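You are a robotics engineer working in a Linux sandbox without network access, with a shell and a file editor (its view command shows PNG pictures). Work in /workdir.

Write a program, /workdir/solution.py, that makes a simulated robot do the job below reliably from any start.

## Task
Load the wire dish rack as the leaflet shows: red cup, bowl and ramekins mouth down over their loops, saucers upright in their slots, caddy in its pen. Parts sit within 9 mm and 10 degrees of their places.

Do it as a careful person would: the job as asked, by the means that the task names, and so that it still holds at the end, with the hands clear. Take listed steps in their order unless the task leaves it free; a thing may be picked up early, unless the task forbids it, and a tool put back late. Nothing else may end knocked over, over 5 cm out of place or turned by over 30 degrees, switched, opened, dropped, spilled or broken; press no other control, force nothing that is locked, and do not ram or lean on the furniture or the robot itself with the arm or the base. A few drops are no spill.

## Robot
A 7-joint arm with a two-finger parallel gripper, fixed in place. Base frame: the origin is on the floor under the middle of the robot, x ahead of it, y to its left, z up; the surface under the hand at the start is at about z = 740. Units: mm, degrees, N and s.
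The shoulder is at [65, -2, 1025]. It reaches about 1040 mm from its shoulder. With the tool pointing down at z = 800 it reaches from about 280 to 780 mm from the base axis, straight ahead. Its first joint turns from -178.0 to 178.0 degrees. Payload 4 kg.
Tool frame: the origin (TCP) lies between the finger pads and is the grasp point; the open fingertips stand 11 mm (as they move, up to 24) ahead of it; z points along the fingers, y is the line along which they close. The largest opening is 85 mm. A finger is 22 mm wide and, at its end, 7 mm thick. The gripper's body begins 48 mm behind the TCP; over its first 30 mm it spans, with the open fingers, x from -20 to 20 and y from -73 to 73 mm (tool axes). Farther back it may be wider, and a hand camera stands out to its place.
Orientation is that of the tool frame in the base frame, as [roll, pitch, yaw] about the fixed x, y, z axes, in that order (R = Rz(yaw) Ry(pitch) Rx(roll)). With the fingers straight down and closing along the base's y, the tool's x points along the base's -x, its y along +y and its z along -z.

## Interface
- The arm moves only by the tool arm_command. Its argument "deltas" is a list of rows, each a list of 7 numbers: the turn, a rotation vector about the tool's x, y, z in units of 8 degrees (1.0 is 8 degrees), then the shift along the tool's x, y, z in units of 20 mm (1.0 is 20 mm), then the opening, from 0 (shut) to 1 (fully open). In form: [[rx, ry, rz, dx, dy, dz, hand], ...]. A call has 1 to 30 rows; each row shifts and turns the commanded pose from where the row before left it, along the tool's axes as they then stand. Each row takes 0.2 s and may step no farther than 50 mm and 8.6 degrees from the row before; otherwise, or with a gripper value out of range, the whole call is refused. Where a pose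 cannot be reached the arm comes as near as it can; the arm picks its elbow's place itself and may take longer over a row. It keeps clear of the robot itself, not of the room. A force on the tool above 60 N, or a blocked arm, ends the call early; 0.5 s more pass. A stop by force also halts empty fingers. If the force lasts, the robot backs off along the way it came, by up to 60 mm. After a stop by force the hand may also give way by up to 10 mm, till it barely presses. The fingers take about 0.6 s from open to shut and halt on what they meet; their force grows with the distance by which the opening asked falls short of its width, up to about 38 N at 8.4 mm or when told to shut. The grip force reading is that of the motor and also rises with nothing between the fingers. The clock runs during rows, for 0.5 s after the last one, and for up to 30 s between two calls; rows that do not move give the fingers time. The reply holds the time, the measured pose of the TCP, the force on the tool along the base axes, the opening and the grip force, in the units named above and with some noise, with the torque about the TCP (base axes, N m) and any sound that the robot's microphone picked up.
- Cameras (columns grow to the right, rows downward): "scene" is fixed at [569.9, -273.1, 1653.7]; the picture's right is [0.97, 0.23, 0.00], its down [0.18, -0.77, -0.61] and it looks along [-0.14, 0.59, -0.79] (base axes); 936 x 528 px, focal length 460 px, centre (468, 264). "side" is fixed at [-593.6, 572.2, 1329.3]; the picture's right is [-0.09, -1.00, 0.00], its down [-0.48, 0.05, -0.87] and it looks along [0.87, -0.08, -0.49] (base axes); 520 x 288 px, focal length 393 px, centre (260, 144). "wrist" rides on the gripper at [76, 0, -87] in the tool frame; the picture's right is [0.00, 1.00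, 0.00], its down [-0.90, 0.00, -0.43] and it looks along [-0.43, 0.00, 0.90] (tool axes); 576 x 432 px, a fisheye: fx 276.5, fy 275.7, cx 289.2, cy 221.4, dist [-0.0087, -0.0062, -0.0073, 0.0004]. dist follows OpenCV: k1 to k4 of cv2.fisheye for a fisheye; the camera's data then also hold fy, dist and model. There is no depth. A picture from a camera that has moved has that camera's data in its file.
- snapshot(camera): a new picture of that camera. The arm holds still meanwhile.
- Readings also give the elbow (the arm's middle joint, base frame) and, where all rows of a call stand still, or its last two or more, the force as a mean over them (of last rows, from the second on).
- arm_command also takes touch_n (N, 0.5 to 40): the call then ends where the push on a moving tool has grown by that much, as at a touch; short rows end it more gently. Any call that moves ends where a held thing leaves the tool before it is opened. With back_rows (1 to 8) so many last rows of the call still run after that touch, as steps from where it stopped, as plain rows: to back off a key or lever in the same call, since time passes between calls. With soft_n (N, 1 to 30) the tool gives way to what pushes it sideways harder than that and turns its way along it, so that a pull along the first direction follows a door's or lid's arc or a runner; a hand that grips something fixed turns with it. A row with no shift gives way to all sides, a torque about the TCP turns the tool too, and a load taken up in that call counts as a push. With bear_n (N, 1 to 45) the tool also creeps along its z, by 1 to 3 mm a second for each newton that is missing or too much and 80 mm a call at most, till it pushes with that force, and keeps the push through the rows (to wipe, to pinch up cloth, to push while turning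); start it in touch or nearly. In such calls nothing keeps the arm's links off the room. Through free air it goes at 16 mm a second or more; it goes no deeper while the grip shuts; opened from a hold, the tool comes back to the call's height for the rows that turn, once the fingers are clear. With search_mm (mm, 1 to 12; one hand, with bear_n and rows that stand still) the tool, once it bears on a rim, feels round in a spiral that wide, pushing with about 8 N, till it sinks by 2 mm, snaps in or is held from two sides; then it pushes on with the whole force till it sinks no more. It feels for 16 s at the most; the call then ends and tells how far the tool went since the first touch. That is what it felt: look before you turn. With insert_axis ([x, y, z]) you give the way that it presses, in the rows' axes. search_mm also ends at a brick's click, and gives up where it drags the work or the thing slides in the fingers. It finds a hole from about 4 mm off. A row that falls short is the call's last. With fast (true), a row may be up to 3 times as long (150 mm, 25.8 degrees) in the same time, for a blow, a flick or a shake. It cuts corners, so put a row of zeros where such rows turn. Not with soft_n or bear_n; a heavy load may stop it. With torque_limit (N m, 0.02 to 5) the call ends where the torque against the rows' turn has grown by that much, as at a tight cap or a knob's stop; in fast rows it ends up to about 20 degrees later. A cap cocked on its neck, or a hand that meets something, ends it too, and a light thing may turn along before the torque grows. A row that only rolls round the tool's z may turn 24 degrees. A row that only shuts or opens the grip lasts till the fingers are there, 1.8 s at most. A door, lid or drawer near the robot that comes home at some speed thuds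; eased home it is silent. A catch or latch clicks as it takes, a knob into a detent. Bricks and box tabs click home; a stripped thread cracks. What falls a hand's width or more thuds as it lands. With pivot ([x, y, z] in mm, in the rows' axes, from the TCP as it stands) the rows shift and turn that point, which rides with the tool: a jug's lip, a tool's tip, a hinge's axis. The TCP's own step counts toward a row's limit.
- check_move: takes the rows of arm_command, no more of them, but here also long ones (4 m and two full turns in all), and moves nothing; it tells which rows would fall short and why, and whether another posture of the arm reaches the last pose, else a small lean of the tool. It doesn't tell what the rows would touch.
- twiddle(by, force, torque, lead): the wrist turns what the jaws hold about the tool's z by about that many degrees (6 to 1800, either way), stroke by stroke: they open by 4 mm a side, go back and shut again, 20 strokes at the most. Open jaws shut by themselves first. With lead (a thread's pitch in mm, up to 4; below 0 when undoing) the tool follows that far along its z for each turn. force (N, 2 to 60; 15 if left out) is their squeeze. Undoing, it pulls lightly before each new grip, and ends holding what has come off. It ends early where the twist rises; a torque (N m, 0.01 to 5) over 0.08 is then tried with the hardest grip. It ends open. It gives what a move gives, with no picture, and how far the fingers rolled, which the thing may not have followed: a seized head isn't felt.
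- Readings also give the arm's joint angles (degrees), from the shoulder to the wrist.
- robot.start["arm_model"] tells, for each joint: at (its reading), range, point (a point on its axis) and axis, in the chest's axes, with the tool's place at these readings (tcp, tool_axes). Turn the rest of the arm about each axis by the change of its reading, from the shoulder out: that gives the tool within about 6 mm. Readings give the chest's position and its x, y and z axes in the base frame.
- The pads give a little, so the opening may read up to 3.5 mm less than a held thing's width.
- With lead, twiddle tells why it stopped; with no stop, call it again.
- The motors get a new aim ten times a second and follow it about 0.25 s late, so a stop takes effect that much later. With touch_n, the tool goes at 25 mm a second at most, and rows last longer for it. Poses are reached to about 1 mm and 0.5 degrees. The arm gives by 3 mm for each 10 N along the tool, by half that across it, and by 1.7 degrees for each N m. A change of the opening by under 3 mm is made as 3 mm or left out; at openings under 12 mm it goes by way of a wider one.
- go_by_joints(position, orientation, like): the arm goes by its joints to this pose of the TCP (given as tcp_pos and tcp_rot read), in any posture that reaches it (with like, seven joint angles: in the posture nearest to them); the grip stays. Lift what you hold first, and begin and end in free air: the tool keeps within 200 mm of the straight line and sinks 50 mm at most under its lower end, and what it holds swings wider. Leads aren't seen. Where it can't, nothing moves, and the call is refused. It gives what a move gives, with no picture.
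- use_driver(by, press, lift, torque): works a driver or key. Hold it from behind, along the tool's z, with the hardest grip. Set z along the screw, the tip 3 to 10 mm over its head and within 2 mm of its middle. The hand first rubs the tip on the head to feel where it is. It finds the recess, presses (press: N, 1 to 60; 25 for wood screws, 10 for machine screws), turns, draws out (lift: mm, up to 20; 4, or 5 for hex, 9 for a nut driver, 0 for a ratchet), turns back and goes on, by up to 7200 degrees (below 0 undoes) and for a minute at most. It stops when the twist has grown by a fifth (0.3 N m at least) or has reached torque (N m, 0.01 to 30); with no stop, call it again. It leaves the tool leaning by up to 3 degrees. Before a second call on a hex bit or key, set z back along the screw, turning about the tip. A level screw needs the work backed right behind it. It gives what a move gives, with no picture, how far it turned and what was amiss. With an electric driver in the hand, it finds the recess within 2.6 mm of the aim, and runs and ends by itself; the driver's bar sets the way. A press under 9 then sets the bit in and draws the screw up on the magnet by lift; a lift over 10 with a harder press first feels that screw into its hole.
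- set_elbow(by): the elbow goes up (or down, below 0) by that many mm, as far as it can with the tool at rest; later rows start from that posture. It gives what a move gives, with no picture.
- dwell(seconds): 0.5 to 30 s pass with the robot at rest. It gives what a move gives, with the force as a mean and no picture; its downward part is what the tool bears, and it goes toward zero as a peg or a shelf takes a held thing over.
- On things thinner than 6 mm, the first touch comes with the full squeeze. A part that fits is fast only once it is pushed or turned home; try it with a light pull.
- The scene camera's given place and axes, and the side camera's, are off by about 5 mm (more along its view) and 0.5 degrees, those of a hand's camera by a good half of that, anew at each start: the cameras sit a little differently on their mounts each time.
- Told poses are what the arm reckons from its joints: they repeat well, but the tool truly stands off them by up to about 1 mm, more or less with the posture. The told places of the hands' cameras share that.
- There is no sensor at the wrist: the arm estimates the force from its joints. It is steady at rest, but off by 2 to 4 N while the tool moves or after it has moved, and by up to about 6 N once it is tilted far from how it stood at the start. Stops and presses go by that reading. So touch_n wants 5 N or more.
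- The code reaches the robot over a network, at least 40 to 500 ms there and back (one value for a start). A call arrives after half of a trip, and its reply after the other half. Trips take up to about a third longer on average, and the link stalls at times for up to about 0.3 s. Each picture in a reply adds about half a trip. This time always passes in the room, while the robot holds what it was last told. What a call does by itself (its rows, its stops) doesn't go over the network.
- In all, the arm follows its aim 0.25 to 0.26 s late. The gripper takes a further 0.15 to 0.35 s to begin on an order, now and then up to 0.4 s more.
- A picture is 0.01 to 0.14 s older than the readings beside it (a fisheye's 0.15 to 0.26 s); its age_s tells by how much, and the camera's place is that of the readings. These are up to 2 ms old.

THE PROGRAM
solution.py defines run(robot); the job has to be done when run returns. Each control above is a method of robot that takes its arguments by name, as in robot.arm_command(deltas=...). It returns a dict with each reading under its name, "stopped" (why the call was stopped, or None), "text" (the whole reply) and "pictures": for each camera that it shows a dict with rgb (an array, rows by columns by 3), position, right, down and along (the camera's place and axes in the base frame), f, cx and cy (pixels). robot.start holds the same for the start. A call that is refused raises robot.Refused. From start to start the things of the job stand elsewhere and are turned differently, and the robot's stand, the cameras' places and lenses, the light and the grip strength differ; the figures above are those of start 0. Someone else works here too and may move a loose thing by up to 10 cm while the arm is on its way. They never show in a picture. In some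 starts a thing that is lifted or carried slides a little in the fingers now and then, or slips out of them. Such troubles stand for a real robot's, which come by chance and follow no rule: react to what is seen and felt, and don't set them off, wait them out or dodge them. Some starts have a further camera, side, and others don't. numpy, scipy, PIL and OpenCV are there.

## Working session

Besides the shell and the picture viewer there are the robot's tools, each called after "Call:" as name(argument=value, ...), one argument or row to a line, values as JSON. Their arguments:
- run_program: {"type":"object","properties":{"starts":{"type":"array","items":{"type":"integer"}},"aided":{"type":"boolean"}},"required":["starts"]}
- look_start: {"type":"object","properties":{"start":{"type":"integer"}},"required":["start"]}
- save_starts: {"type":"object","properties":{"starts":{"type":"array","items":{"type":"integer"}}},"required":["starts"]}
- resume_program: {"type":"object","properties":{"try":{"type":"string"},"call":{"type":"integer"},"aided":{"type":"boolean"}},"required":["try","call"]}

Start 0 reads:
time: 0.0
tcp_pos: [245.2, 446.7, 990.5]
tcp_rot: [180.0, 0.0, 180.0]
ft_force: [0.0, 0.0, 0.0]
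torque: [0.0, 0.0, 0.0]
gripper_width: 85.1
gripper_force: 0.0
joint angles: [66.3, 26.3, -1.6, 82.6, 0.7, 71.1, 112.1]
elbow: [140.2, 169.0, 1402.0]
chest position: [0.3, 0.1, 1024.7]
chest axes: [[1.0, 0.0002, 0.0], [-0.0002, 1.0, 0.0], [0.0, 0.0, 1.0]]
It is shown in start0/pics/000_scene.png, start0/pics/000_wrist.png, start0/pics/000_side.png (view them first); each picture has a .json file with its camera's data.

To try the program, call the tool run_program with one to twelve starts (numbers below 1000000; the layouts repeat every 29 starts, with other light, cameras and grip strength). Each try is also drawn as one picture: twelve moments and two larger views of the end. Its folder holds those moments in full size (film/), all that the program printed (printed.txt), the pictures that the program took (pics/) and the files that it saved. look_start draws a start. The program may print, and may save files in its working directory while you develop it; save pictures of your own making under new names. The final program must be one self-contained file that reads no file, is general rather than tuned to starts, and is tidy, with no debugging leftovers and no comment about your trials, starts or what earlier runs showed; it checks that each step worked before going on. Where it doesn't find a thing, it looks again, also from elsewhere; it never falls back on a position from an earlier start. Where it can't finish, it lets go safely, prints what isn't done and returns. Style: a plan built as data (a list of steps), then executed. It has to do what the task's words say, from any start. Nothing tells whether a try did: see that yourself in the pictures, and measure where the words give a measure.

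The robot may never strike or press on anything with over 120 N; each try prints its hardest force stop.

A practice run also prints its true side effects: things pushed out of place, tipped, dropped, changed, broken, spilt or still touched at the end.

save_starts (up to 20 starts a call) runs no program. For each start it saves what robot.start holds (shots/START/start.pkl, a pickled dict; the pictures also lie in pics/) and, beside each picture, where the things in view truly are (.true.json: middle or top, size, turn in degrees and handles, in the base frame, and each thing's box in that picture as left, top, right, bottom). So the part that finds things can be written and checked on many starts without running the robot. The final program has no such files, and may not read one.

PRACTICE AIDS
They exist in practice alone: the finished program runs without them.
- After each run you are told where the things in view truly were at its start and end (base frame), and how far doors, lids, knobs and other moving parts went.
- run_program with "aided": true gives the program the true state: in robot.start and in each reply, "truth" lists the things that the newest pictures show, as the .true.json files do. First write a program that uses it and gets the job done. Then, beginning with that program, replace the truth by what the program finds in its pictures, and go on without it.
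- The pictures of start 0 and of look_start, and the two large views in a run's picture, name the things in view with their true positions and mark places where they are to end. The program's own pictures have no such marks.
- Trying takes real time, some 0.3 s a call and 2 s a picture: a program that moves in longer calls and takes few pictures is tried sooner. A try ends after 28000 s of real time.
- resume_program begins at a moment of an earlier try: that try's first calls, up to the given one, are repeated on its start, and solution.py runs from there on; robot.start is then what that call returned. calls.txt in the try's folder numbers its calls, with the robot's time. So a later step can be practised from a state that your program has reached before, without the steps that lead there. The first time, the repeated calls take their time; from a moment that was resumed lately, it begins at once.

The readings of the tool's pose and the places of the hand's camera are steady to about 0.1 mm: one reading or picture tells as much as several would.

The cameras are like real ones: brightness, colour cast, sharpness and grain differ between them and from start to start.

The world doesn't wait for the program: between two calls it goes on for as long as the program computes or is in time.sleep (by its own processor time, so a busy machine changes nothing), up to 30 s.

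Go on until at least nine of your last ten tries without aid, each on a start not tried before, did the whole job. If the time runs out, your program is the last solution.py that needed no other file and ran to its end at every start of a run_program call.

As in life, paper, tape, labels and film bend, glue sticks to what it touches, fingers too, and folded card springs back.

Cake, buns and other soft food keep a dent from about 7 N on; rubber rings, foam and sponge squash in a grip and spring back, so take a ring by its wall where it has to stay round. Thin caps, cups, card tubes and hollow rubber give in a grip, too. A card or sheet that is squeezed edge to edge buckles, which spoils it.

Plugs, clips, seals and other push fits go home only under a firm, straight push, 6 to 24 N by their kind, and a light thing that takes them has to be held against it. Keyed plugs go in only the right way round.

```bash
cd /workdir; ls -laR . | head -60; nproc; free -g; python3 -c "import numpy, scipy, cv2, PIL; print(numpy.__version__, scipy.__version__, cv2.__version__, PIL.__version__)"; python3 --version; pip list 2>/dev/null
```

```text
.:
total 16
drwxr-xr-x  4 agent agent 4096 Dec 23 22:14 .
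drwxr-xr-x 22 root  root  4096 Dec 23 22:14 ..
drwxr-xr-x  2 agent agent 4096 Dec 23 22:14 pics
drwxr-xr-x  3 agent agent 4096 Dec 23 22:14 start0

./pics:
total 8
drwxr-xr-x 2 agent agent 4096 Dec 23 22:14 .
drwxr-xr-x 4 agent agent 4096 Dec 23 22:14 ..

./start0:
total 12
drwxr-xr-x 3 agent agent 4096 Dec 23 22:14 .
drwxr-xr-x 4 agent agent 4096 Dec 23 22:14 ..
drwxr-xr-x 2 agent agent 4096 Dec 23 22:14 pics

./start0/pics:
total 1356
drwxr-xr-x 2 agent agent   4096 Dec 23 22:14 .
drwxr-xr-x 3 agent agent   4096 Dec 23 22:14 ..
-rw-r--r-- 1 agent agent    194 Jan  1  1970 000_scene.json
-rw-r--r-- 1 agent agent 720940 Jan  1  1970 000_scene.png
-rw-r--r-- 1 agent agent    197 Jan  1  1970 000_side.json
-rw-r--r-- 1 agent agent 227852 Jan  1  1970 000_side.png
-rw-r--r-- 1 agent agent    270 Jan  1  1970 000_wrist.json
-rw-r--r-- 1 agent agent 412130 Jan  1  1970 000_wrist.png
2
               total        used        free      shared  buff/cache   available
Mem:               3           0           3           0           0           3
Swap:              0           0           0
2.3.5 1.16.1 4.12.0 12.3.0
Python 3.13.15
```

View /workdir/start0/pics/000_scene.png

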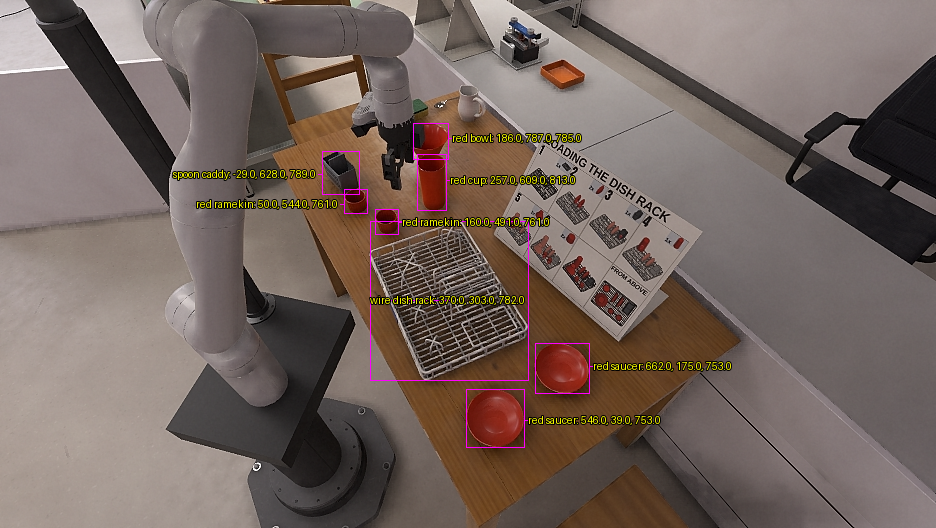

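View /workdir/start0/pics/000_wrist.png

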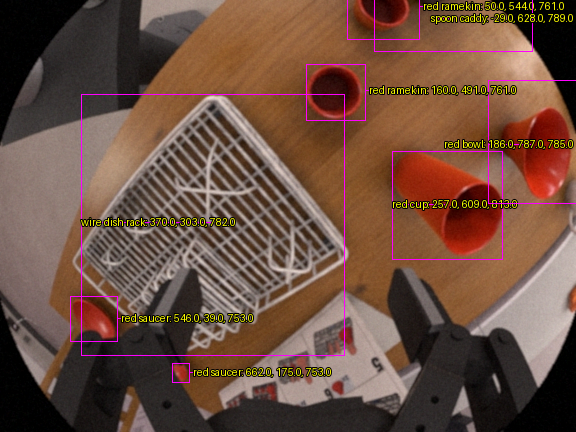

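View /workdir/start0/pics/000_side.png

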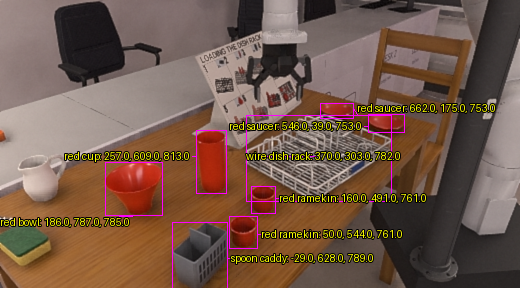

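Call:
save_starts(
  starts=[0,1,2,3,4,5,6,7,8,9,10,11,12,13,14],
)

```text
shots/0: start.pkl, pics/000_scene.true.json, pics/000_wrist.true.json, pics/000_side.true.json
shots/1: start.pkl, pics/000_scene.true.json, pics/000_wrist.true.json, pics/000_side.true.json
shots/2: start.pkl, pics/000_scene.true.json, pics/000_wrist.true.json, pics/000_side.true.json
shots/3: start.pkl, pics/000_scene.true.json, pics/000_wrist.true.json, pics/000_side.true.json
shots/4: start.pkl, pics/000_scene.true.json, pics/000_wrist.true.json, pics/000_side.true.json
shots/5: start.pkl, pics/000_scene.true.json, pics/000_wrist.true.json, pics/000_side.true.json
shots/6: start.pkl, pics/000_scene.true.json, pics/000_wrist.true.json, pics/000_side.true.json
shots/7: start.pkl, pics/000_scene.true.json, pics/000_wrist.true.json, pics/000_side.true.json
shots/8: start.pkl, pics/000_scene.true.json, pics/000_wrist.true.json, pics/000_side.true.json
shots/9: start.pkl, pics/000_scene.true.json, pics/000_wrist.true.json, pics/000_side.true.json
shots/10: start.pkl, pics/000_scene.true.json, pics/000_wrist.true.json, pics/000_side.true.json
shots/11: start.pkl, pics/000_scene.true.json, pics/000_wrist.true.json, pics/000_side.true.json
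shots/12: start.pkl, pics/000_scene.true.json, pics/000_wrist.true.json, pics/000_side.true.json
shots/13: start.pkl, pics/000_scene.true.json, pics/000_wrist.true.json, pics/000_side.true.json
shots/14: start.pkl, pics/000_scene.true.json, pics/000_wrist.true.json, pics/000_side.true.json
```

```bash
cd /workdir; cat start0/pics/*.json; ls -R shots | head -40
```

```text
{"position": [569.9, -273.1, 1653.7], "right": [0.9726, 0.2325, 0.0], "down": [0.1845, -0.7714, -0.609], "along": [-0.1416, 0.5923, -0.7932], "f": 459.6, "cx": 468.0, "cy": 264.0, "age_s": 0.03}{"position": [-593.6, 572.2, 1329.3], "right": [-0.094, -0.9956, 0.0], "down": [-0.4831, 0.0456, -0.8744], "along": [0.8705, -0.0822, -0.4852], "f": 393.4, "cx": 260.0, "cy": 144.0, "age_s": 0.036}{"position": [169.3, 446.6, 1076.7], "right": [-0.0, 1.0, -0.0014], "down": [0.9026, 0.0006, 0.4304], "along": [0.4304, -0.0014, -0.9026], "f": 276.5, "cx": 289.2, "cy": 221.4, "fy": 275.7, "dist": [-0.0087, -0.0062, -0.0073, 0.0004], "model": "fisheye", "age_s": 0.238}shots:
0
1
10
11
12
13
14
2
3
4
5
6
7
8
9

shots/0:
pics
start.pkl

shots/0/pics:
000_scene.json
000_scene.png
000_scene.true.json
000_side.json
000_side.png
000_side.true.json
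000_wrist.json
000_wrist.png
000_wrist.true.json

shots/1:
pics
start.pkl

shots/1/pics:
000_scene.json
000_scene.png
000_scene.true.json
```

```bash
cd /workdir; cat shots/0/pics/000_scene.true.json; echo; python3 -c "
import pickle
d=pickle.load(open('shots/0/start.pkl','rb'))
for k,v in d.items():
    if k=='pictures':
        for c,p in v.items(): print(c,{a:(b if a!='rgb' else b.shape) for a,b in p.items()})
    else: print(k,':',v)
"
```

```text
{"time_s": 0.0, "things": [{"name": "wire dish rack", "centre": [370.0, 303.0, 782.0], "size": [368.0, 258.0, 84.0], "yaw": -51.0, "tilt": 0, "foot_top_z": [740.0, 824.0], "box": [370, 221, 528, 380]}, {"name": "red cup", "centre": [257.0, 609.0, 813.0], "size": [72.0, 71.0, 146.0], "yaw": -1.0, "tilt": 0, "foot_top_z": [740.0, 886.0], "box": [417, 154, 446, 210]}, {"name": "red bowl", "centre": [186.0, 787.0, 785.0], "size": [128.0, 125.0, 89.0], "yaw": -56.0, "tilt": 0, "foot_top_z": [740.0, 829.0], "box": [413, 123, 448, 159]}, {"name": "red ramekin", "centre": [160.0, 491.0, 761.0], "size": [58.0, 57.0, 42.0], "yaw": -167.0, "tilt": 0, "foot_top_z": [740.0, 782.0], "box": [375, 209, 398, 234]}, {"name": "red saucer", "centre": [546.0, 39.0, 753.0], "size": [114.0, 114.0, 26.0], "yaw": 83.0, "tilt": 0, "foot_top_z": [740.0, 766.0], "box": [466, 389, 524, 447]}, {"name": "red ramekin", "centre": [50.0, 544.0, 761.0], "size": [58.0, 57.0, 42.0], "yaw": -117.0, "tilt": 0, "foot_top_z": [740.0, 782.0], "box": [344, 189, 367, 213]}, {"name": "red saucer", "centre": [662.0, 175.0, 753.0], "size": [114.0, 114.0, 26.0], "yaw": -103.0, "tilt": 0, "foot_top_z": [740.0, 766.0], "box": [535, 343, 589, 393]}, {"name": "spoon caddy", "centre": [-29.0, 628.0, 789.0], "size": [56.0, 100.0, 98.0], "yaw": -127.0, "tilt": 0, "foot_top_z":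 [740.0, 838.0], "box": [322, 151, 359, 194]}]}
stopped : None
text : time: 0.0
tcp_pos: [245.2, 446.7, 990.5]
tcp_rot: [180.0, 0.0, 180.0]
ft_force: [0.0, 0.0, 0.0]
torque: [0.0, 0.0, 0.0]
gripper_width: 85.1
gripper_force: 0.0
joint angles: [66.3, 26.3, -1.6, 82.6, 0.7, 71.1, 112.1]
elbow: [140.2, 169.0, 1402.0]
chest position: [0.3, 0.1, 1024.7]
chest axes: [[1.0, 0.0002, 0.0], [-0.0002, 1.0, 0.0], [0.0, 0.0, 1.0]]
time : 0.0
tcp_pos : [245.2, 446.7, 990.5]
tcp_rot : [180.0, 0.0, 180.0]
ft_force : [0.0, 0.0, 0.0]
torque : [0.0, 0.0, 0.0]
gripper_width : 85.1
gripper_force : 0.0
joint angles : [66.3, 26.3, -1.6, 82.6, 0.7, 71.1, 112.1]
elbow : [140.2, 169.0, 1402.0]
chest position : [0.3, 0.1, 1024.7]
chest axes : [[1.0, 0.0002, 0.0], [-0.0002, 1.0, 0.0], [0.0, 0.0, 1.0]]
scene {'position': array([ 569.9, -273.1, 1653.7]), 'right': array([0.9726, 0.2325, 0.    ]), 'down': array([ 0.1845, -0.7714, -0.609 ]), 'along': array([-0.1416,  0.5923, -0.7932]), 'f': 459.6, 'cx': 468.0, 'cy': 264.0, 'age_s': 0.03, 'rgb': (528, 936, 3)}
wrist {'position': array([ 169.3,  446.6, 1076.7]), 'right': array([-0.    ,  1.    , -0.0014]), 'down': array([9.026e-01, 6.000e-04, 4.304e-01]), 'along': array([ 0.4304, -0.0014, -0.9026]), 'f': 276.5, 'cx': 289.2, 'cy': 221.4, 'fy': 275.7, 'dist': array([-0.0087, -0.0062, -0.0073,  0.0004]), 'model': 'fisheye', 'age_s': 0.238, 'rgb': (432, 576, 3)}
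side {'position': array([-593.6,  572.2, 1329.3]), 'right': array([-0.094 , -0.9956,  0.    ]), 'down': array([-0.4831,  0.0456, -0.8744]), 'along': array([ 0.8705, -0.0822, -0.4852]), 'f': 393.4, 'cx': 260.0, 'cy': 144.0, 'age_s': 0.036, 'rgb': (288, 520, 3)}
arm_model : {'at': [66.32, 26.33, -1.55, 82.62, 0.74, 71.08, 112.07], 'range': [[-175.0, 175.0], [-126.0, 126.0], [-175.0, 175.0], [2.0, 145.0], [-175.0, 175.0], [-117.0, 117.0], [-175.0, 175.0]], 'point': [[60.0, 0.0, -128.4], [64.9, -2.2, 0.0], [108.2, 80.7, 188.6], [139.8, 168.6, 377.2], [207.9, 353.8, 309.6], [245.4, 446.7, 275.2], [245.2, 446.7, 107.8]], 'axis': [[0.0, 0.0, 1.0], [-0.9158, 0.4016, 0.0], [-0.1781, -0.4062, -0.8962], [-0.9252, 0.3792, 0.012], [-0.3551, -0.8767, 0.3246], [-0.9269, 0.3754, -0.0001], [0.0, 0.0003, 1.0]], 'slides': [False, False, False, False, False, False, False], 'tcp': [245.2, 446.6, -34.3], 'tool_axes': [[-1.0, -0.0004, 0.0], [-0.0004, 1.0, -0.0003], [0.0, -0.0003, -1.0]]}
```

Call:
save_starts(
  starts=[15,16,17,18,19,20,21,22,23,24,25,26,27,28],
)

```text
shots/15: start.pkl, pics/000_scene.true.json, pics/000_wrist.true.json, pics/000_side.true.json
shots/16: start.pkl, pics/000_scene.true.json, pics/000_wrist.true.json, pics/000_side.true.json
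shots/17: start.pkl, pics/000_scene.true.json, pics/000_wrist.true.json, pics/000_side.true.json
shots/18: start.pkl, pics/000_scene.true.json, pics/000_wrist.true.json, pics/000_side.true.json
shots/19: start.pkl, pics/000_scene.true.json, pics/000_wrist.true.json, pics/000_side.true.json
shots/20: start.pkl, pics/000_scene.true.json, pics/000_wrist.true.json, pics/000_side.true.json
shots/21: start.pkl, pics/000_scene.true.json, pics/000_wrist.true.json, pics/000_side.true.json
shots/22: start.pkl, pics/000_scene.true.json, pics/000_wrist.true.json, pics/000_side.true.json
shots/23: start.pkl, pics/000_scene.true.json, pics/000_wrist.true.json, pics/000_side.true.json
shots/24: start.pkl, pics/000_scene.true.json, pics/000_wrist.true.json, pics/000_side.true.json
shots/25: start.pkl, pics/000_scene.true.json, pics/000_wrist.true.json, pics/000_side.true.json
shots/26: start.pkl, pics/000_scene.true.json, pics/000_wrist.true.json, pics/000_side.true.json
shots/27: start.pkl, pics/000_scene.true.json, pics/000_wrist.true.json, pics/000_side.true.json
shots/28: start.pkl, pics/000_scene.true.json, pics/000_wrist.true.json, pics/000_side.true.json
```

```bash
cd /workdir; cat > summ.py <<'E'
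import pickle, json, numpy as np, glob
for s in range(29):
    d=pickle.load(open(f'shots/{s}/start.pkl','rb'))
    t=json.load(open(f'shots/{s}/pics/000_scene.true.json'))['things']
    print(s, 'tcp',d['tcp_pos'],d['tcp_rot'], 'sh',d['arm_model']['point'][1],d['chest position'], list(d['pictures']), np.round(d['pictures']['scene']['position']), d['pictures']['scene']['f'], d['pictures']['scene']['rgb'].shape)
    print('    ', ' | '.join(f"{x['name'].split()[-1]} {[int(v) for v in x['centre']]} {[int(v) for v in x['size']]} {x['yaw']:.0f}" for x in t))
E
python3 summ.py
```

```text
0 tcp [245.2, 446.7, 990.5] [180.0, 0.0, 180.0] sh [64.9, -2.2, 0.0] [0.3, 0.1, 1024.7] ['scene', 'wrist', 'side'] [ 570. -273. 1654.] 459.6 (528, 936, 3)
     rack [370, 303, 782] [368, 258, 84] -51 | cup [257, 609, 813] [72, 71, 146] -1 | bowl [186, 787, 785] [128, 125, 89] -56 | ramekin [160, 491, 761] [58, 57, 42] -167 | saucer [546, 39, 753] [114, 114, 26] 83 | ramekin [50, 544, 761] [58, 57, 42] -117 | saucer [662, 175, 753] [114, 114, 26] -103 | caddy [-29, 628, 789] [56, 100, 98] -127
1 tcp [343.2, -305.9, 1064.3] [180.0, 0.0, 180.0] sh [56.1, -3.7, 0.0] [-0.1, 0.2, 1024.6] ['scene', 'wrist', 'side'] [  68.  418. 1752.] 560.5 (528, 936, 3)
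     rack [470, -186, 782] [368, 258, 84] -102 | cup [530, 136, 813] [72, 71, 146] 127 | bowl [560, 338, 785] [128, 125, 89] -45 | ramekin [403, 103, 761] [58, 57, 42] 176 | saucer [337, -514, 753] [114, 114, 26] -30 | ramekin [352, 201, 761] [58, 57, 42] 175 | saucer [579, -497, 753] [114, 114, 26] 96 | caddy [362, 332, 789] [56, 100, 98] 158
2 tcp [155.6, -403.9, 1027.1] [-180.0, 0.0, 180.0] sh [54.8, -1.3, 0.0] [0.0, 0.1, 1024.9] ['scene', 'wrist', 'side'] [ -67.  682. 1441.] 620.2 (528, 936, 3)
     rack [403, -205, 782] [368, 258, 84] -88 | cup [554, 156, 813] [72, 71, 146] -34 | bowl [545, 312, 785] [128, 125, 89] -58 | ramekin [312, 49, 761] [58, 57, 42] -147 | saucer [286, -501, 753] [114, 114, 26] 60 | ramekin [335, 198, 761] [58, 57, 42] 173 | saucer [502, -515, 753] [114, 114, 26] 138 | caddy [275, 320, 789] [56, 100, 98] 126
3 tcp [436.5, -144.7, 1052.6] [179.9, 0.0, 179.8] sh [60.1, -5.4, 0.0] [-0.3, -0.0, 1024.9] ['scene', 'wrist', 'side'] [  20.  445. 1664.] 567.6 (528, 936, 3)
     rack [463, -201, 782] [368, 258, 84] -103 | cup [745, 131, 813] [72, 71, 146] 6 | bowl [636, 309, 785] [128, 125, 89] 117 | ramekin [368, 75, 761] [58, 57, 42] -167 | saucer [378, -528, 753] [114, 114, 26] 96 | ramekin [350, 180, 761] [58, 57, 42] 174 | saucer [569, -501, 753] [114, 114, 26] -66 | caddy [364, 328, 789] [56, 100, 98] -154 | leaflet [761, -175, 873] [420, 193, 265] -94
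4 tcp [489.4, -236.5, 1023.7] [180.0, 0.1, -180.0] sh [59.3, -5.3, 0.0] [-0.1, -0.2, 1024.6] ['scene', 'wrist', 'side'] [ -63.  681. 1605.] 641.2 (528, 936, 3)
     rack [413, -86, 782] [368, 258, 84] 89 | cup [596, 275, 813] [72, 71, 146] -59 | bowl [613, 466, 785] [128, 125, 89] -1 | ramekin [344, 242, 761] [58, 57, 42] -154 | saucer [326, -379, 753] [114, 114, 26] 45 | ramekin [355, 334, 761] [58, 57, 42] -177 | saucer [507, -381, 753] [114, 114, 26] 137 | caddy [362, 419, 789] [56, 100, 98] -98 | leaflet [675, -40, 873] [420, 193, 265] -88
5 tcp [544.5, -10.7, 988.6] [180.0, 0.0, 180.0] sh [57.0, -4.5, 0.0] [0.1, 0.0, 1024.9] ['scene', 'wrist', 'side'] [-211. -814. 1423.] 722.6 (528, 936, 3)
     rack [466, -267, 782] [368, 258, 84] -95 | cup [622, 87, 813] [72, 71, 146] 51 | bowl [719, 255, 785] [128, 125, 89] -95 | ramekin [393, -16, 761] [58, 57, 42] 176 | saucer [378, -574, 753] [114, 114, 26] -174 | ramekin [420, 110, 761] [58, 57, 42] 156 | saucer [557, -591, 753] [114, 114, 26] -59 | caddy [420, 231, 789] [56, 100, 98] -7 | leaflet [792, -190, 873] [420, 193, 265] -91
6 tcp [528.1, -131.9, 1009.7] [180.0, 0.2, -179.9] sh [60.8, -5.3, 0.0] [-0.2, 0.0, 1024.8] ['scene', 'wrist', 'side'] [-509.  479. 1451.] 644.6 (528, 936, 3)
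     rack [472, 287, 782] [368, 258, 84] -39 | cup [374, 582, 813] [72, 71, 146] -41 | bowl [272, 810, 785] [128, 125, 89] 49 | ramekin [220, 400, 761] [58, 57, 42] -142 | saucer [620, -30, 753] [114, 114, 26] 87 | ramekin [154, 500, 761] [58, 57, 42] -124 | saucer [717, 114, 753] [114, 114, 26] -42 | caddy [19, 523, 789] [56, 100, 98] -4
7 tcp [514.1, -64.4, 1039.3] [-180.0, 0.0, 179.9] sh [61.3, -5.2, 0.0] [0.0, 0.1, 1024.6] ['scene', 'wrist', 'side'] [-587.  792. 1711.] 725.3 (528, 936, 3)
     rack [447, 312, 782] [368, 258, 84] -55 | cup [310, 670, 813] [72, 71, 146] -131 | bowl [392, 764, 785] [128, 125, 89] -46 | ramekin [204, 472, 761] [58, 57, 42] -137 | saucer [624, 53, 753] [114, 114, 26] -57 | ramekin [169, 560, 761] [58, 57, 42] -135 | saucer [745, 185, 753] [114, 114, 26] -58 | caddy [67, 656, 789] [56, 100, 98] -174
8 tcp [167.3, 450.2, 1031.0] [179.9, 0.0, -180.0] sh [65.2, -1.5, 0.0] [-0.1, -0.0, 1024.7] ['scene', 'wrist', 'side'] [-375.  576. 1653.] 628.9 (528, 936, 3)
     rack [439, 242, 782] [368, 258, 84] -40 | cup [173, 602, 813] [72, 71, 146] -112 | bowl [242, 846, 785] [128, 125, 89] 50 | ramekin [195, 378, 761] [58, 57, 42] -135 | saucer [601, -12, 753] [114, 114, 26] -156 | ramekin [124, 502, 761] [58, 57, 42] -121 | saucer [734, 115, 753] [114, 114, 26] 150 | caddy [-8, 555, 789] [56, 100, 98] 109
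9 tcp [540.2, -62.0, 1022.0] [-180.0, 0.1, -180.0] sh [61.7, -5.1, 0.0] [0.1, 0.0, 1024.8] ['scene', 'wrist', 'side'] [ 999. -375. 1467.] 494.1 (528, 936, 3)
     rack [576, 244, 782] [368, 258, 84] -48 | cup [213, 411, 813] [72, 71, 146] 70 | bowl [375, 614, 785] [128, 125, 89] 51 | ramekin [363, 419, 761] [58, 57, 42] -143 | saucer [742, -46, 753] [114, 114, 26] -81 | ramekin [278, 493, 761] [58, 57, 42] -144 | saucer [887, 64, 753] [114, 114, 26] 4 | caddy [176, 568, 789] [56, 100, 98] -67
10 tcp [471.6, -42.0, 1021.2] [-180.0, 0.1, 180.0] sh [63.9, -3.7, 0.0] [-0.2, 0.1, 1024.8] ['scene', 'wrist', 'side'] [  64. -766. 1501.] 620.0 (528, 936, 3)
     rack [470, -145, 782] [368, 258, 84] -90 | cup [595, 94, 813] [72, 71, 146] -175 | bowl [604, 259, 785] [128, 125, 89] 57 | ramekin [405, 117, 761] [58, 57, 42] 161 | saucer [344, -425, 753] [114, 114, 26] -87 | ramekin [354, 206, 761] [58, 57, 42] -159 | saucer [601, -446, 753] [114, 114, 26] 25 | caddy [351, 336, 789] [56, 100, 98] -74 | leaflet [784, -124, 873] [420, 193, 265] -79
11 tcp [497.9, 66.6, 1024.1] [180.0, 0.0, 179.9] sh [57.3, -4.6, 0.0] [0.1, -0.2, 1024.8] ['scene', 'wrist', 'side'] [ 106. -935. 1892.] 622.7 (528, 936, 3)
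     rack [422, -154, 782] [368, 258, 84] -94 | cup [477, 166, 813] [72, 71, 146] 86 | bowl [709, 268, 785] [128, 125, 89] -134 | ramekin [362, 112, 761] [58, 57, 42] 177 | saucer [406, -485, 753] [114, 114, 26] -121 | ramekin [371, 240, 761] [58, 57, 42] 148 | saucer [579, -481, 753] [114, 114, 26] -166 | caddy [334, 355, 789] [56, 100, 98] -151 | leaflet [816, -123, 873] [420, 193, 265] -89
12 tcp [464.9, -65.8, 1039.2] [-180.0, 0.0, 180.0] sh [61.5, -5.1, 0.0] [-0.1, 0.1, 1024.9] ['scene', 'wrist', 'side'] [ -18. -519. 1706.] 497.0 (528, 936, 3)
     rack [452, -181, 782] [368, 258, 84] -89 | cup [652, 106, 813] [72, 71, 146] 81 | bowl [630, 280, 785] [128, 125, 89] -162 | ramekin [425, 89, 761] [58, 57, 42] -158 | saucer [367, -468, 753] [114, 114, 26] 99 | ramekin [370, 221, 761] [58, 57, 42] -165 | saucer [537, -498, 753] [114, 114, 26] -2 | caddy [420, 329, 789] [56, 100, 98] -162 | leaflet [803, -204, 873] [420, 193, 265] -91
13 tcp [432.2, -156.4, 1073.3] [-180.0, 0.0, 179.9] sh [59.8, -5.4, 0.0] [-0.1, -0.1, 1024.8] ['scene', 'wrist', 'side'] [ -52. -864. 1464.] 600.4 (528, 936, 3)
     rack [422, -184, 782] [368, 258, 84] -99 | cup [544, 121, 813] [72, 71, 146] -78 | bowl [691, 307, 785] [128, 125, 89] 2 | ramekin [416, 99, 761] [58, 57, 42] 178 | saucer [363, -514, 753] [114, 114, 26] 25 | ramekin [343, 201, 761] [58, 57, 42] 170 | saucer [560, -528, 753] [114, 114, 26] -127 | caddy [444, 322, 789] [56, 100, 98] -91 | leaflet [747, -117, 873] [420, 193, 265] -99
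14 tcp [225.2, -400.4, 1035.6] [180.0, 0.0, 179.9] sh [55.0, -2.1, 0.0] [0.1, 0.2, 1024.5] ['scene', 'wrist', 'side'] [  18.  677. 1925.] 692.8 (528, 936, 3)
     rack [422, -175, 782] [368, 258, 84] -88 | cup [299, 97, 813] [72, 71, 146] 169 | bowl [566, 246, 785] [128, 125, 89] -44 | ramekin [421, 73, 761] [58, 57, 42] -172 | saucer [371, -536, 753] [114, 114, 26] -90 | ramekin [390, 188, 761] [58, 57, 42] 174 | saucer [600, -523, 753] [114, 114, 26] -104 | caddy [391, 321, 789] [56, 100, 98] 43
15 tcp [336.2, 337.3, 1071.7] [180.0, 0.0, 180.0] sh [64.1, -3.4, 0.0] [0.1, 0.2, 1024.8] ['scene', 'wrist', 'side'] [ 416. -548. 1506.] 556.1 (528, 936, 3)
     rack [475, 226, 782] [368, 258, 84] -48 | cup [341, 464, 813] [72, 71, 146] -171 | bowl [189, 666, 785] [128, 125, 89] -35 | ramekin [266, 379, 761] [58, 57, 42] -128 | saucer [618, -42, 753] [114, 114, 26] -166 | ramekin [170, 470, 761] [58, 57, 42] -150 | saucer [753, 96, 753] [114, 114, 26] -169 | caddy [35, 567, 789] [56, 100, 98] -135 | leaflet [642, 445, 873] [420, 193, 265] -44
16 tcp [484.9, -320.7, 1022.3] [-179.9, 0.1, 180.0] sh [57.7, -4.9, 0.0] [0.1, -0.0, 1024.8] ['scene', 'wrist', 'side'] [ -67. -796. 1531.] 521.9 (528, 936, 3)
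     rack [436, -237, 782] [368, 258, 84] -90 | cup [627, 49, 813] [72, 71, 146] -7 | bowl [617, 239, 785] [128, 125, 89] -8 | ramekin [384, 12, 761] [58, 57, 42] -157 | saucer [374, -569, 753] [114, 114, 26] -143 | ramekin [369, 113, 761] [58, 57, 42] 162 | saucer [558, -583, 753] [114, 114, 26] 1 | caddy [434, 282, 789] [56, 100, 98] 160 | leaflet [719, -276, 873] [420, 193, 265] -94
17 tcp [446.0, 111.8, 1034.7] [-180.0, 0.0, 179.9] sh [57.6, -4.8, 0.0] [-0.1, 0.1, 1024.9] ['scene', 'wrist', 'side'] [ -185. -1022.  1588.] 725.3 (528, 936, 3)
     rack [476, -163, 782] [368, 258, 84] -92 | cup [519, 95, 813] [72, 71, 146] 28 | bowl [597, 288, 785] [128, 125, 89] -157 | ramekin [384, 142, 761] [58, 57, 42] 157 | saucer [399, -482, 753] [114, 114, 26] -8 | ramekin [367, 259, 761] [58, 57, 42] -142 | saucer [599, -461, 753] [114, 114, 26] -82 | caddy [399, 379, 789] [56, 100, 98] 33
18 tcp [333.7, -409.0, 986.8] [-180.0, 0.0, -180.0] sh [55.6, -3.0, 0.0] [0.0, -0.2, 1024.7] ['scene', 'wrist', 'side'] [-326. 1098. 2110.] 725.3 (528, 936, 3)
     rack [480, -104, 782] [368, 258, 84] -88 | cup [611, 301, 813] [72, 71, 146] 122 | bowl [521, 458, 785] [128, 125, 89] 78 | ramekin [417, 197, 761] [58, 57, 42] -159 | saucer [384, -421, 753] [114, 114, 26] 17 | ramekin [423, 312, 761] [58, 57, 42] 177 | saucer [580, -422, 753] [114, 114, 26] -78 | caddy [322, 418, 789] [56, 100, 98] -82
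19 tcp [263.7, -381.6, 1019.4] [180.0, 0.0, 179.9] sh [55.3, -2.5, 0.0] [0.1, 0.0, 1024.9] ['scene', 'wrist', 'side'] [  76.  710. 1407.] 623.8 (528, 936, 3)
     rack [455, -138, 782] [368, 258, 84] -85 | cup [705, 145, 813] [72, 71, 146] -74 | bowl [576, 326, 785] [128, 125, 89] 28 | ramekin [388, 143, 761] [58, 57, 42] -170 | saucer [362, -464, 753] [114, 114, 26] 84 | ramekin [383, 230, 761] [58, 57, 42] -179 | saucer [553, -443, 753] [114, 114, 26] -93 | caddy [379, 337, 789] [56, 100, 98] -37
20 tcp [454.4, -72.7, 1054.9] [180.0, 0.0, 179.8] sh [60.9, -5.3, 0.0] [0.0, 0.1, 1024.9] ['scene', 'wrist', 'side'] [ 104. -721. 1544.] 476.6 (528, 936, 3)
     rack [437, -89, 782] [368, 258, 84] -82 | cup [563, 182, 813] [72, 71, 146] 22 | bowl [490, 354, 785] [128, 125, 89] 110 | ramekin [313, 170, 761] [58, 57, 42] 169 | saucer [346, -422, 753] [114, 114, 26] -60 | ramekin [314, 292, 761] [58, 57, 42] 179 | saucer [521, -431, 753] [114, 114, 26] 111 | caddy [336, 409, 789] [56, 100, 98] -35 | leaflet [713, -209, 873] [420, 193, 265] -90
21 tcp [458.0, -38.9, 1036.7] [180.0, 0.0, -180.0] sh [64.5, 2.9, 0.0] [-0.2, -0.0, 1024.8] ['scene', 'wrist', 'side'] [-153.  667. 1921.] 725.3 (528, 936, 3)
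     rack [394, -101, 782] [368, 258, 84] -100 | cup [449, 205, 813] [72, 71, 146] 54 | bowl [614, 323, 785] [128, 125, 89] -48 | ramekin [337, 185, 761] [58, 57, 42] 168 | saucer [371, -421, 753] [114, 114, 26] -145 | ramekin [295, 269, 761] [58, 57, 42] 173 | saucer [559, -426, 753] [114, 114, 26] -74 | caddy [371, 375, 789] [56, 100, 98] 110 | leaflet [747, -27, 873] [420, 193, 265] -93
22 tcp [269.8, 347.5, 1010.9] [-180.0, 0.0, -180.0] sh [64.6, -2.8, 0.0] [0.0, -0.1, 1024.8] ['scene', 'wrist', 'side'] [ 542. -524. 1449.] 530.1 (528, 936, 3)
     rack [378, 267, 782] [368, 258, 84] 134 | cup [263, 637, 813] [72, 71, 146] -97 | bowl [235, 820, 785] [128, 125, 89] 126 | ramekin [188, 416, 761] [58, 57, 42] -145 | saucer [580, 6, 753] [114, 114, 26] -108 | ramekin [119, 547, 761] [58, 57, 42] -146 | saucer [657, 167, 753] [114, 114, 26] -48 | caddy [-10, 541, 789] [56, 100, 98] -44
23 tcp [508.8, -191.0, 1042.0] [180.0, 0.0, 180.0] sh [59.8, -5.4, 0.0] [0.0, -0.2, 1024.7] ['scene', 'wrist', 'side'] [ 208.  759. 1400.] 613.0 (528, 936, 3)
     rack [438, -165, 782] [368, 258, 84] -5 | cup [721, 134, 813] [72, 71, 146] -136 | bowl [645, 300, 785] [128, 125, 89] -99 | ramekin [367, 139, 761] [58, 57, 42] -145 | saucer [347, -437, 753] [114, 114, 26] -142 | ramekin [363, 265, 761] [58, 57, 42] -173 | saucer [569, -483, 753] [114, 114, 26] -3 | caddy [416, 372, 789] [56, 100, 98] 5 | leaflet [810, -204, 873] [420, 193, 265] -91
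24 tcp [208.4, -468.8, 1007.7] [180.0, 0.0, -180.0] sh [55.4, -2.7, 0.0] [-0.1, -0.1, 1024.8] ['scene', 'wrist', 'side'] [  58.  614. 1477.] 528.1 (528, 936, 3)
     rack [438, -227, 782] [368, 258, 84] -176 | cup [579, 27, 813] [72, 71, 146] 20 | bowl [628, 187, 785] [128, 125, 89] 55 | ramekin [348, 98, 761] [58, 57, 42] 153 | saucer [356, -474, 753] [114, 114, 26] -6 | ramekin [424, 199, 761] [58, 57, 42] 178 | saucer [523, -544, 753] [114, 114, 26] 119 | caddy [325, 335, 789] [56, 100, 98] -45
25 tcp [340.8, -339.8, 1078.6] [179.9, -0.1, 179.9] sh [56.7, -4.3, 0.0] [-0.0, -0.2, 1025.0] ['scene', 'wrist', 'side'] [ 156.  648. 1564.] 503.2 (528, 936, 3)
     rack [451, -104, 782] [368, 258, 84] -85 | cup [526, 223, 813] [72, 71, 146] -58 | bowl [525, 389, 785] [128, 125, 89] -83 | ramekin [396, 200, 761] [58, 57, 42] -167 | saucer [403, -386, 753] [114, 114, 26] 12 | ramekin [378, 300, 761] [58, 57, 42] -176 | saucer [583, -429, 753] [114, 114, 26] 111 | caddy [359, 402, 789] [56, 100, 98] -98
26 tcp [207.1, -410.5, 1025.0] [-180.0, 0.0, 180.0] sh [54.9, -1.8, 0.0] [0.0, -0.0, 1024.9] ['scene', 'wrist', 'side'] [  297. -1088.  1756.] 662.7 (528, 936, 3)
     rack [401, -144, 782] [368, 258, 84] 86 | cup [469, 243, 813] [72, 71, 146] 168 | bowl [487, 401, 785] [128, 125, 89] -106 | ramekin [362, 124, 761] [58, 57, 42] -171 | saucer [310, -426, 753] [114, 114, 26] 176 | ramekin [338, 240, 761] [58, 57, 42] 149 | saucer [521, -452, 753] [114, 114, 26] -24 | caddy [330, 358, 789] [56, 100, 98] -42
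27 tcp [399.9, 192.5, 1056.1] [179.9, 0.0, 180.0] sh [60.1, -5.4, 0.0] [-0.1, 0.1, 1024.7] ['scene', 'wrist', 'side'] [-377.  396. 1446.] 604.5 (528, 936, 3)
     rack [546, 275, 782] [368, 258, 84] -40 | cup [418, 575, 813] [72, 71, 146] 144 | bowl [202, 665, 785] [128, 125, 89] -65 | ramekin [308, 400, 761] [58, 57, 42] -154 | saucer [730, 11, 753] [114, 114, 26] 147 | ramekin [241, 452, 761] [58, 57, 42] -143 | saucer [835, 151, 753] [114, 114, 26] 114 | caddy [84, 513, 789] [56, 100, 98] -91
28 tcp [252.8, -384.0, 1065.1] [180.0, 0.0, -180.0] sh [55.2, -2.4, 0.0] [0.0, 0.1, 1024.9] ['scene', 'wrist', 'side'] [  73. 1053. 1657.] 725.3 (528, 936, 3)
     rack [469, -168, 782] [368, 258, 84] -90 | cup [529, 74, 813] [72, 71, 146] -86 | bowl [687, 300, 785] [128, 125, 89] 131 | ramekin [417, 149, 761] [58, 57, 42] -164 | saucer [317, -459, 753] [114, 114, 26] -83 | ramekin [391, 237, 761] [58, 57, 42] -155 | saucer [507, -464, 753] [114, 114, 26] 33 | caddy [415, 355, 789] [56, 100, 98] 138
```

```bash
cd /workdir; mkdir -p v; python3 -c "
from PIL import Image
ims=[Image.open(f'shots/{s}/pics/000_scene.png').convert('RGB') for s in range(0,6)]
W=Image.new('RGB',(936*2,528*3))
for i,im in enumerate(ims): W.paste(im,((i%2)*936,(i//2)*528))
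W.save('v/a.png')
im=Image.open('shots/0/pics/000_scene.png').crop((340,120,720,400)).resize((1520,1120),Image.LANCZOS); im.save('v/b.png')
"
```

```text
(no output)
```

View /workdir/v/a.png

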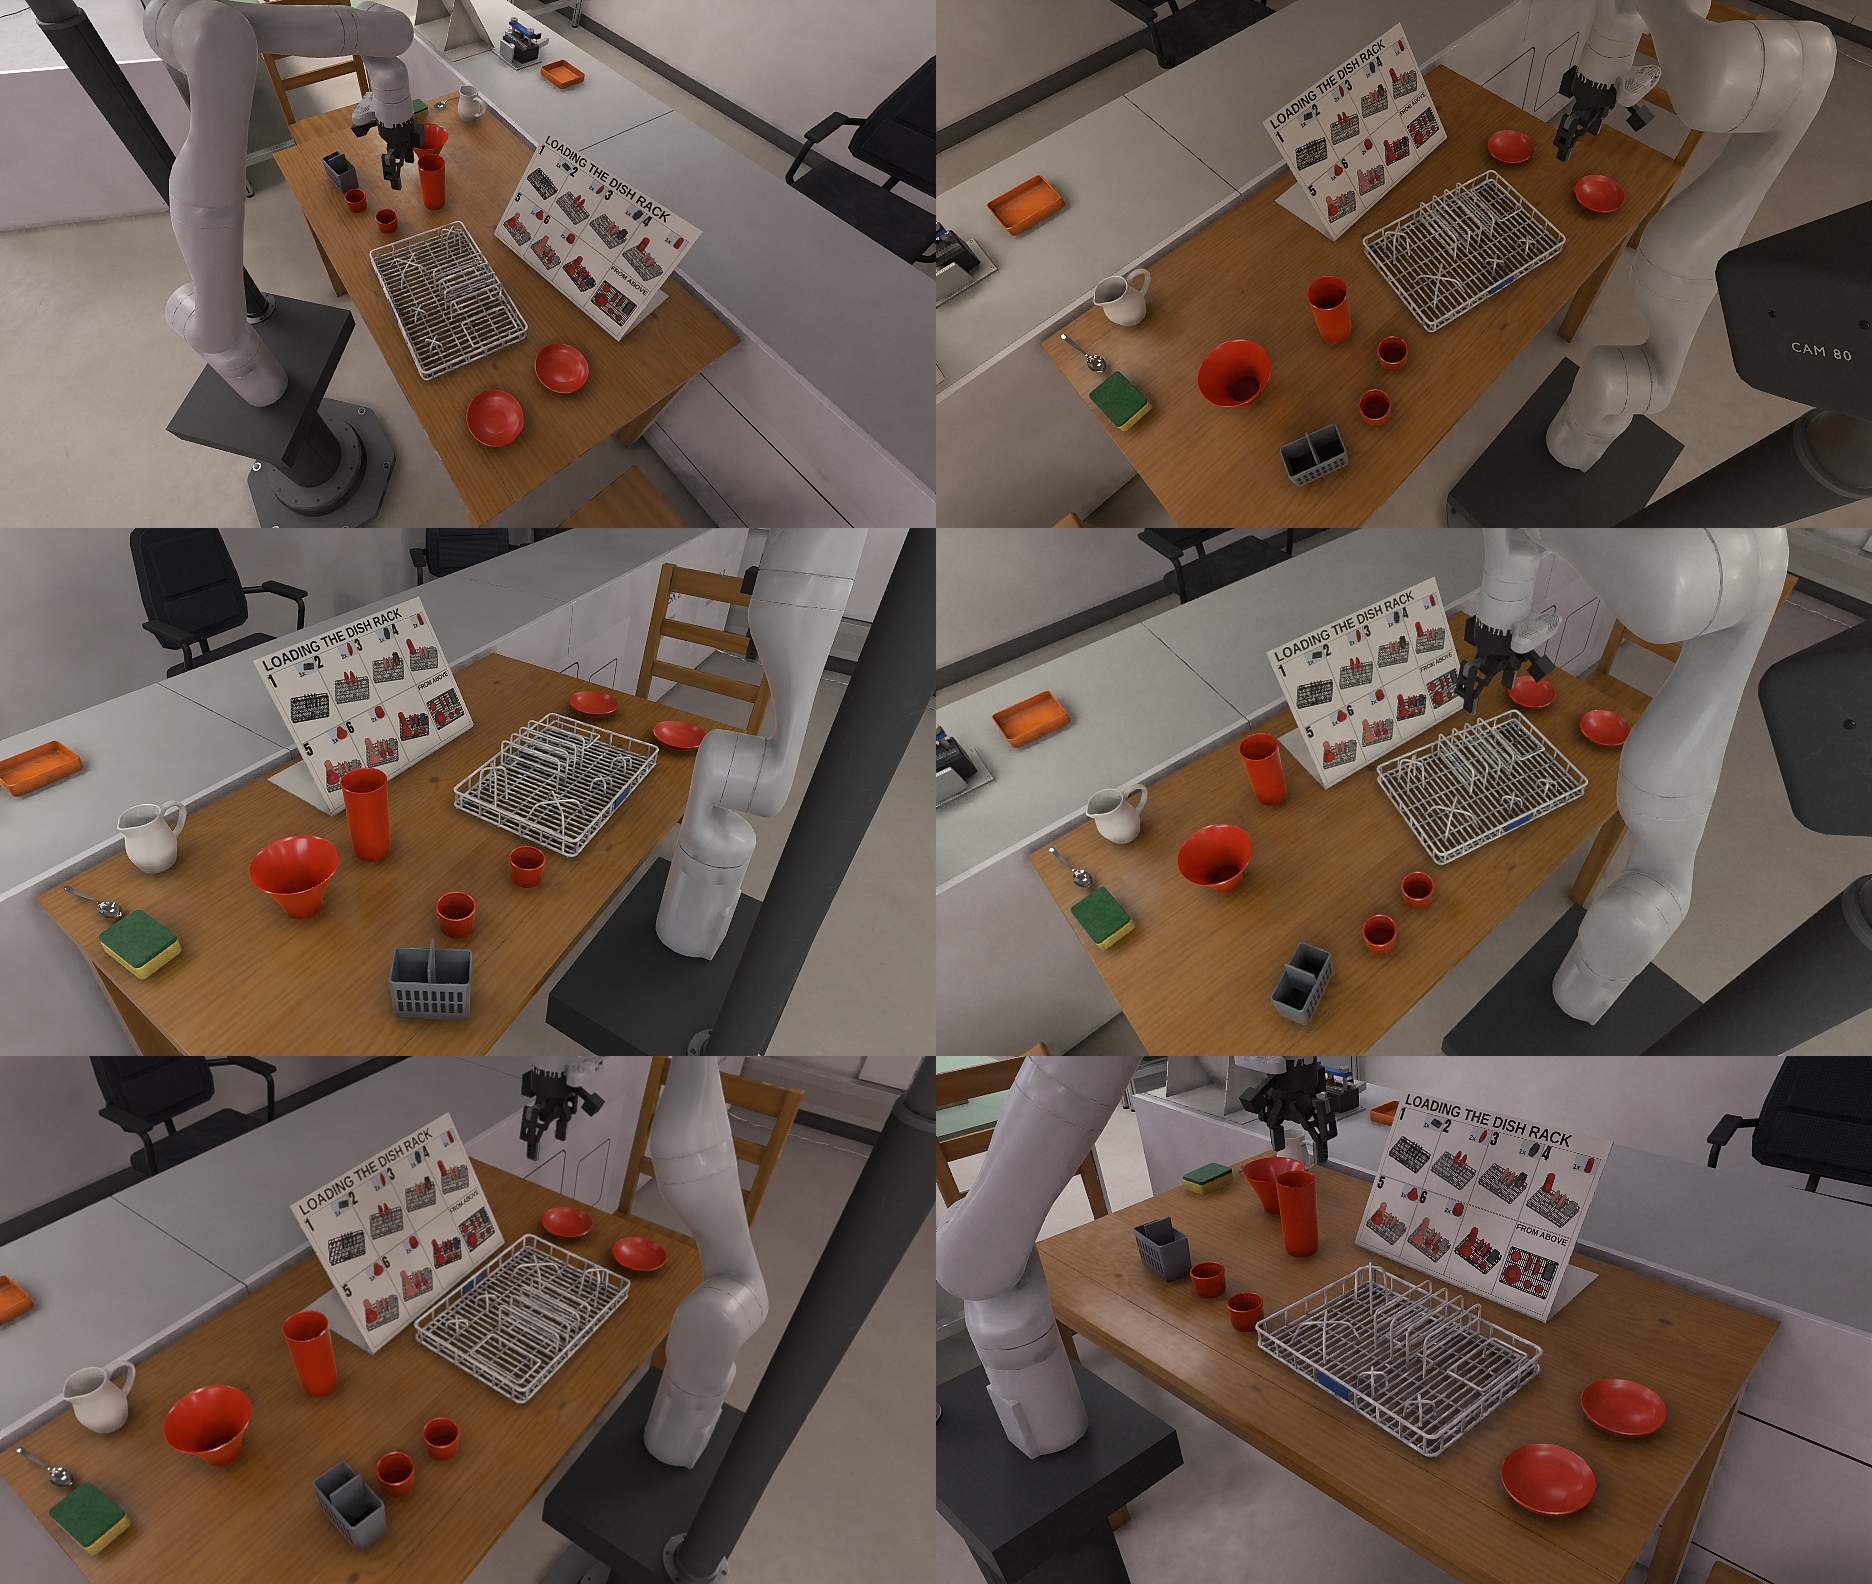

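View /workdir/v/b.png

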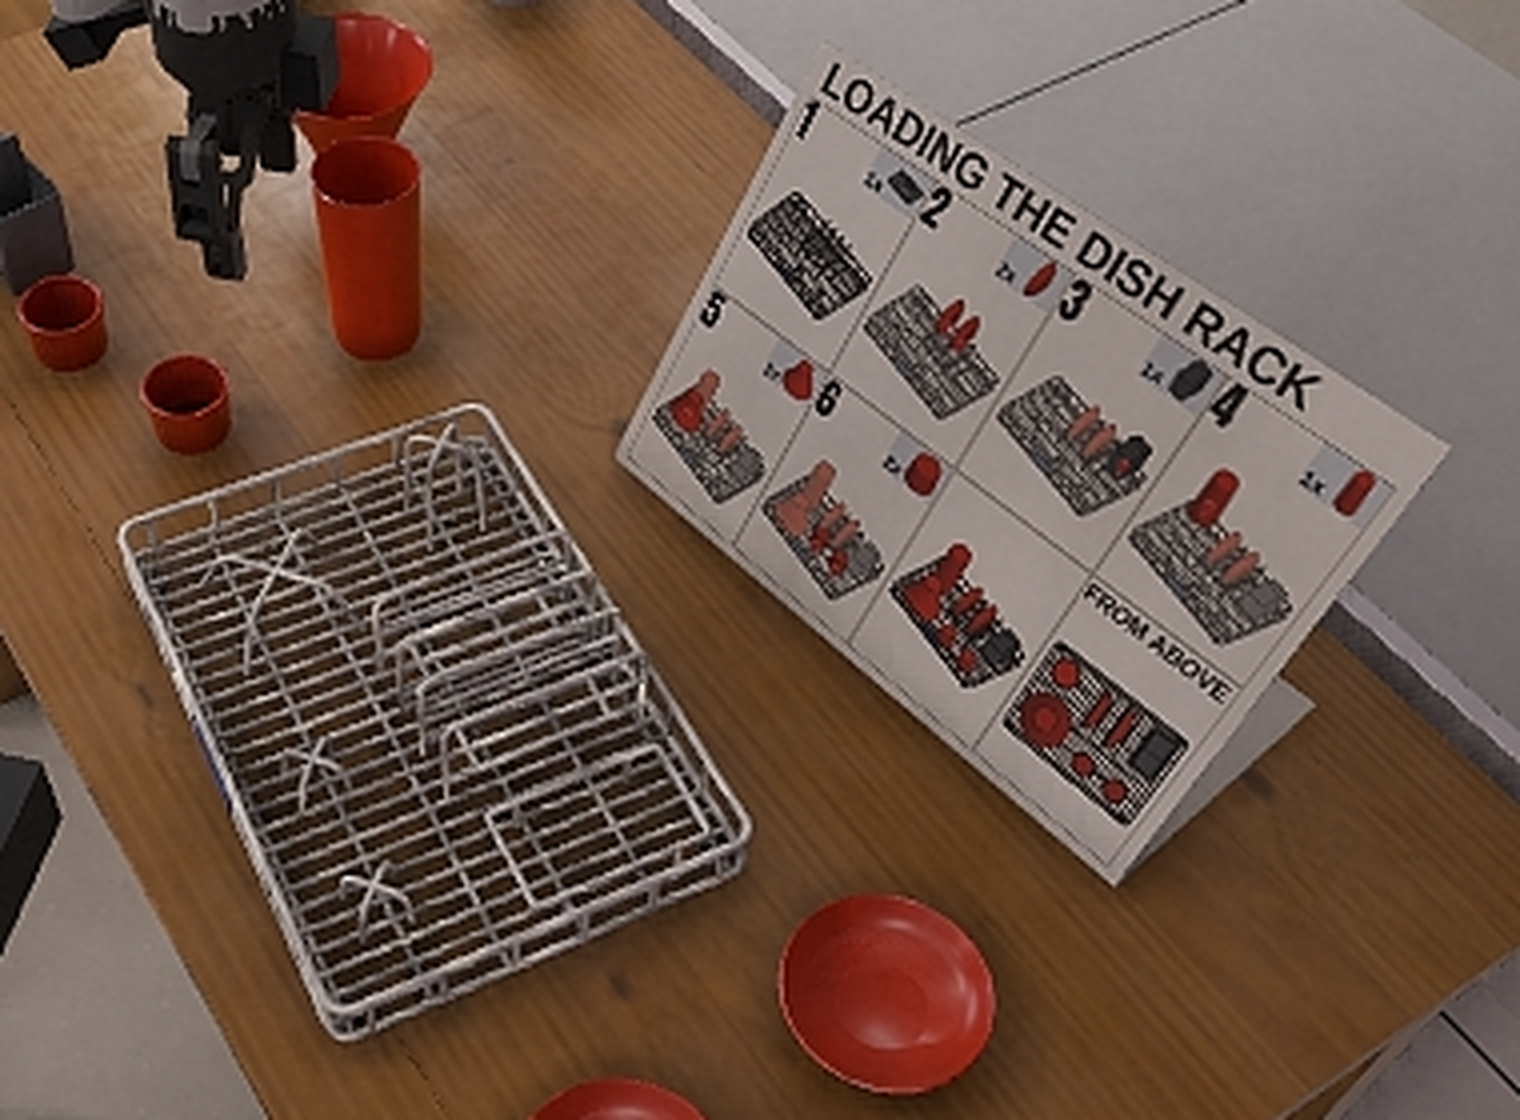

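```bash
cd /workdir; python3 -c "
from PIL import Image, ImageDraw
for k,rng in enumerate([range(6,18),range(18,29)]):
    W=Image.new('RGB',(624*3,352*4))
    for i,s in enumerate(rng):
        im=Image.open(f'shots/{s}/pics/000_scene.png').convert('RGB').resize((624,352),Image.LANCZOS)
        ImageDraw.Draw(im).text((5,5),str(s),fill='yellow')
        W.paste(im,((i%3)*624,(i//3)*352))
    W.save(f'v/a{k}.png')
"
```

```text
(no output)
```

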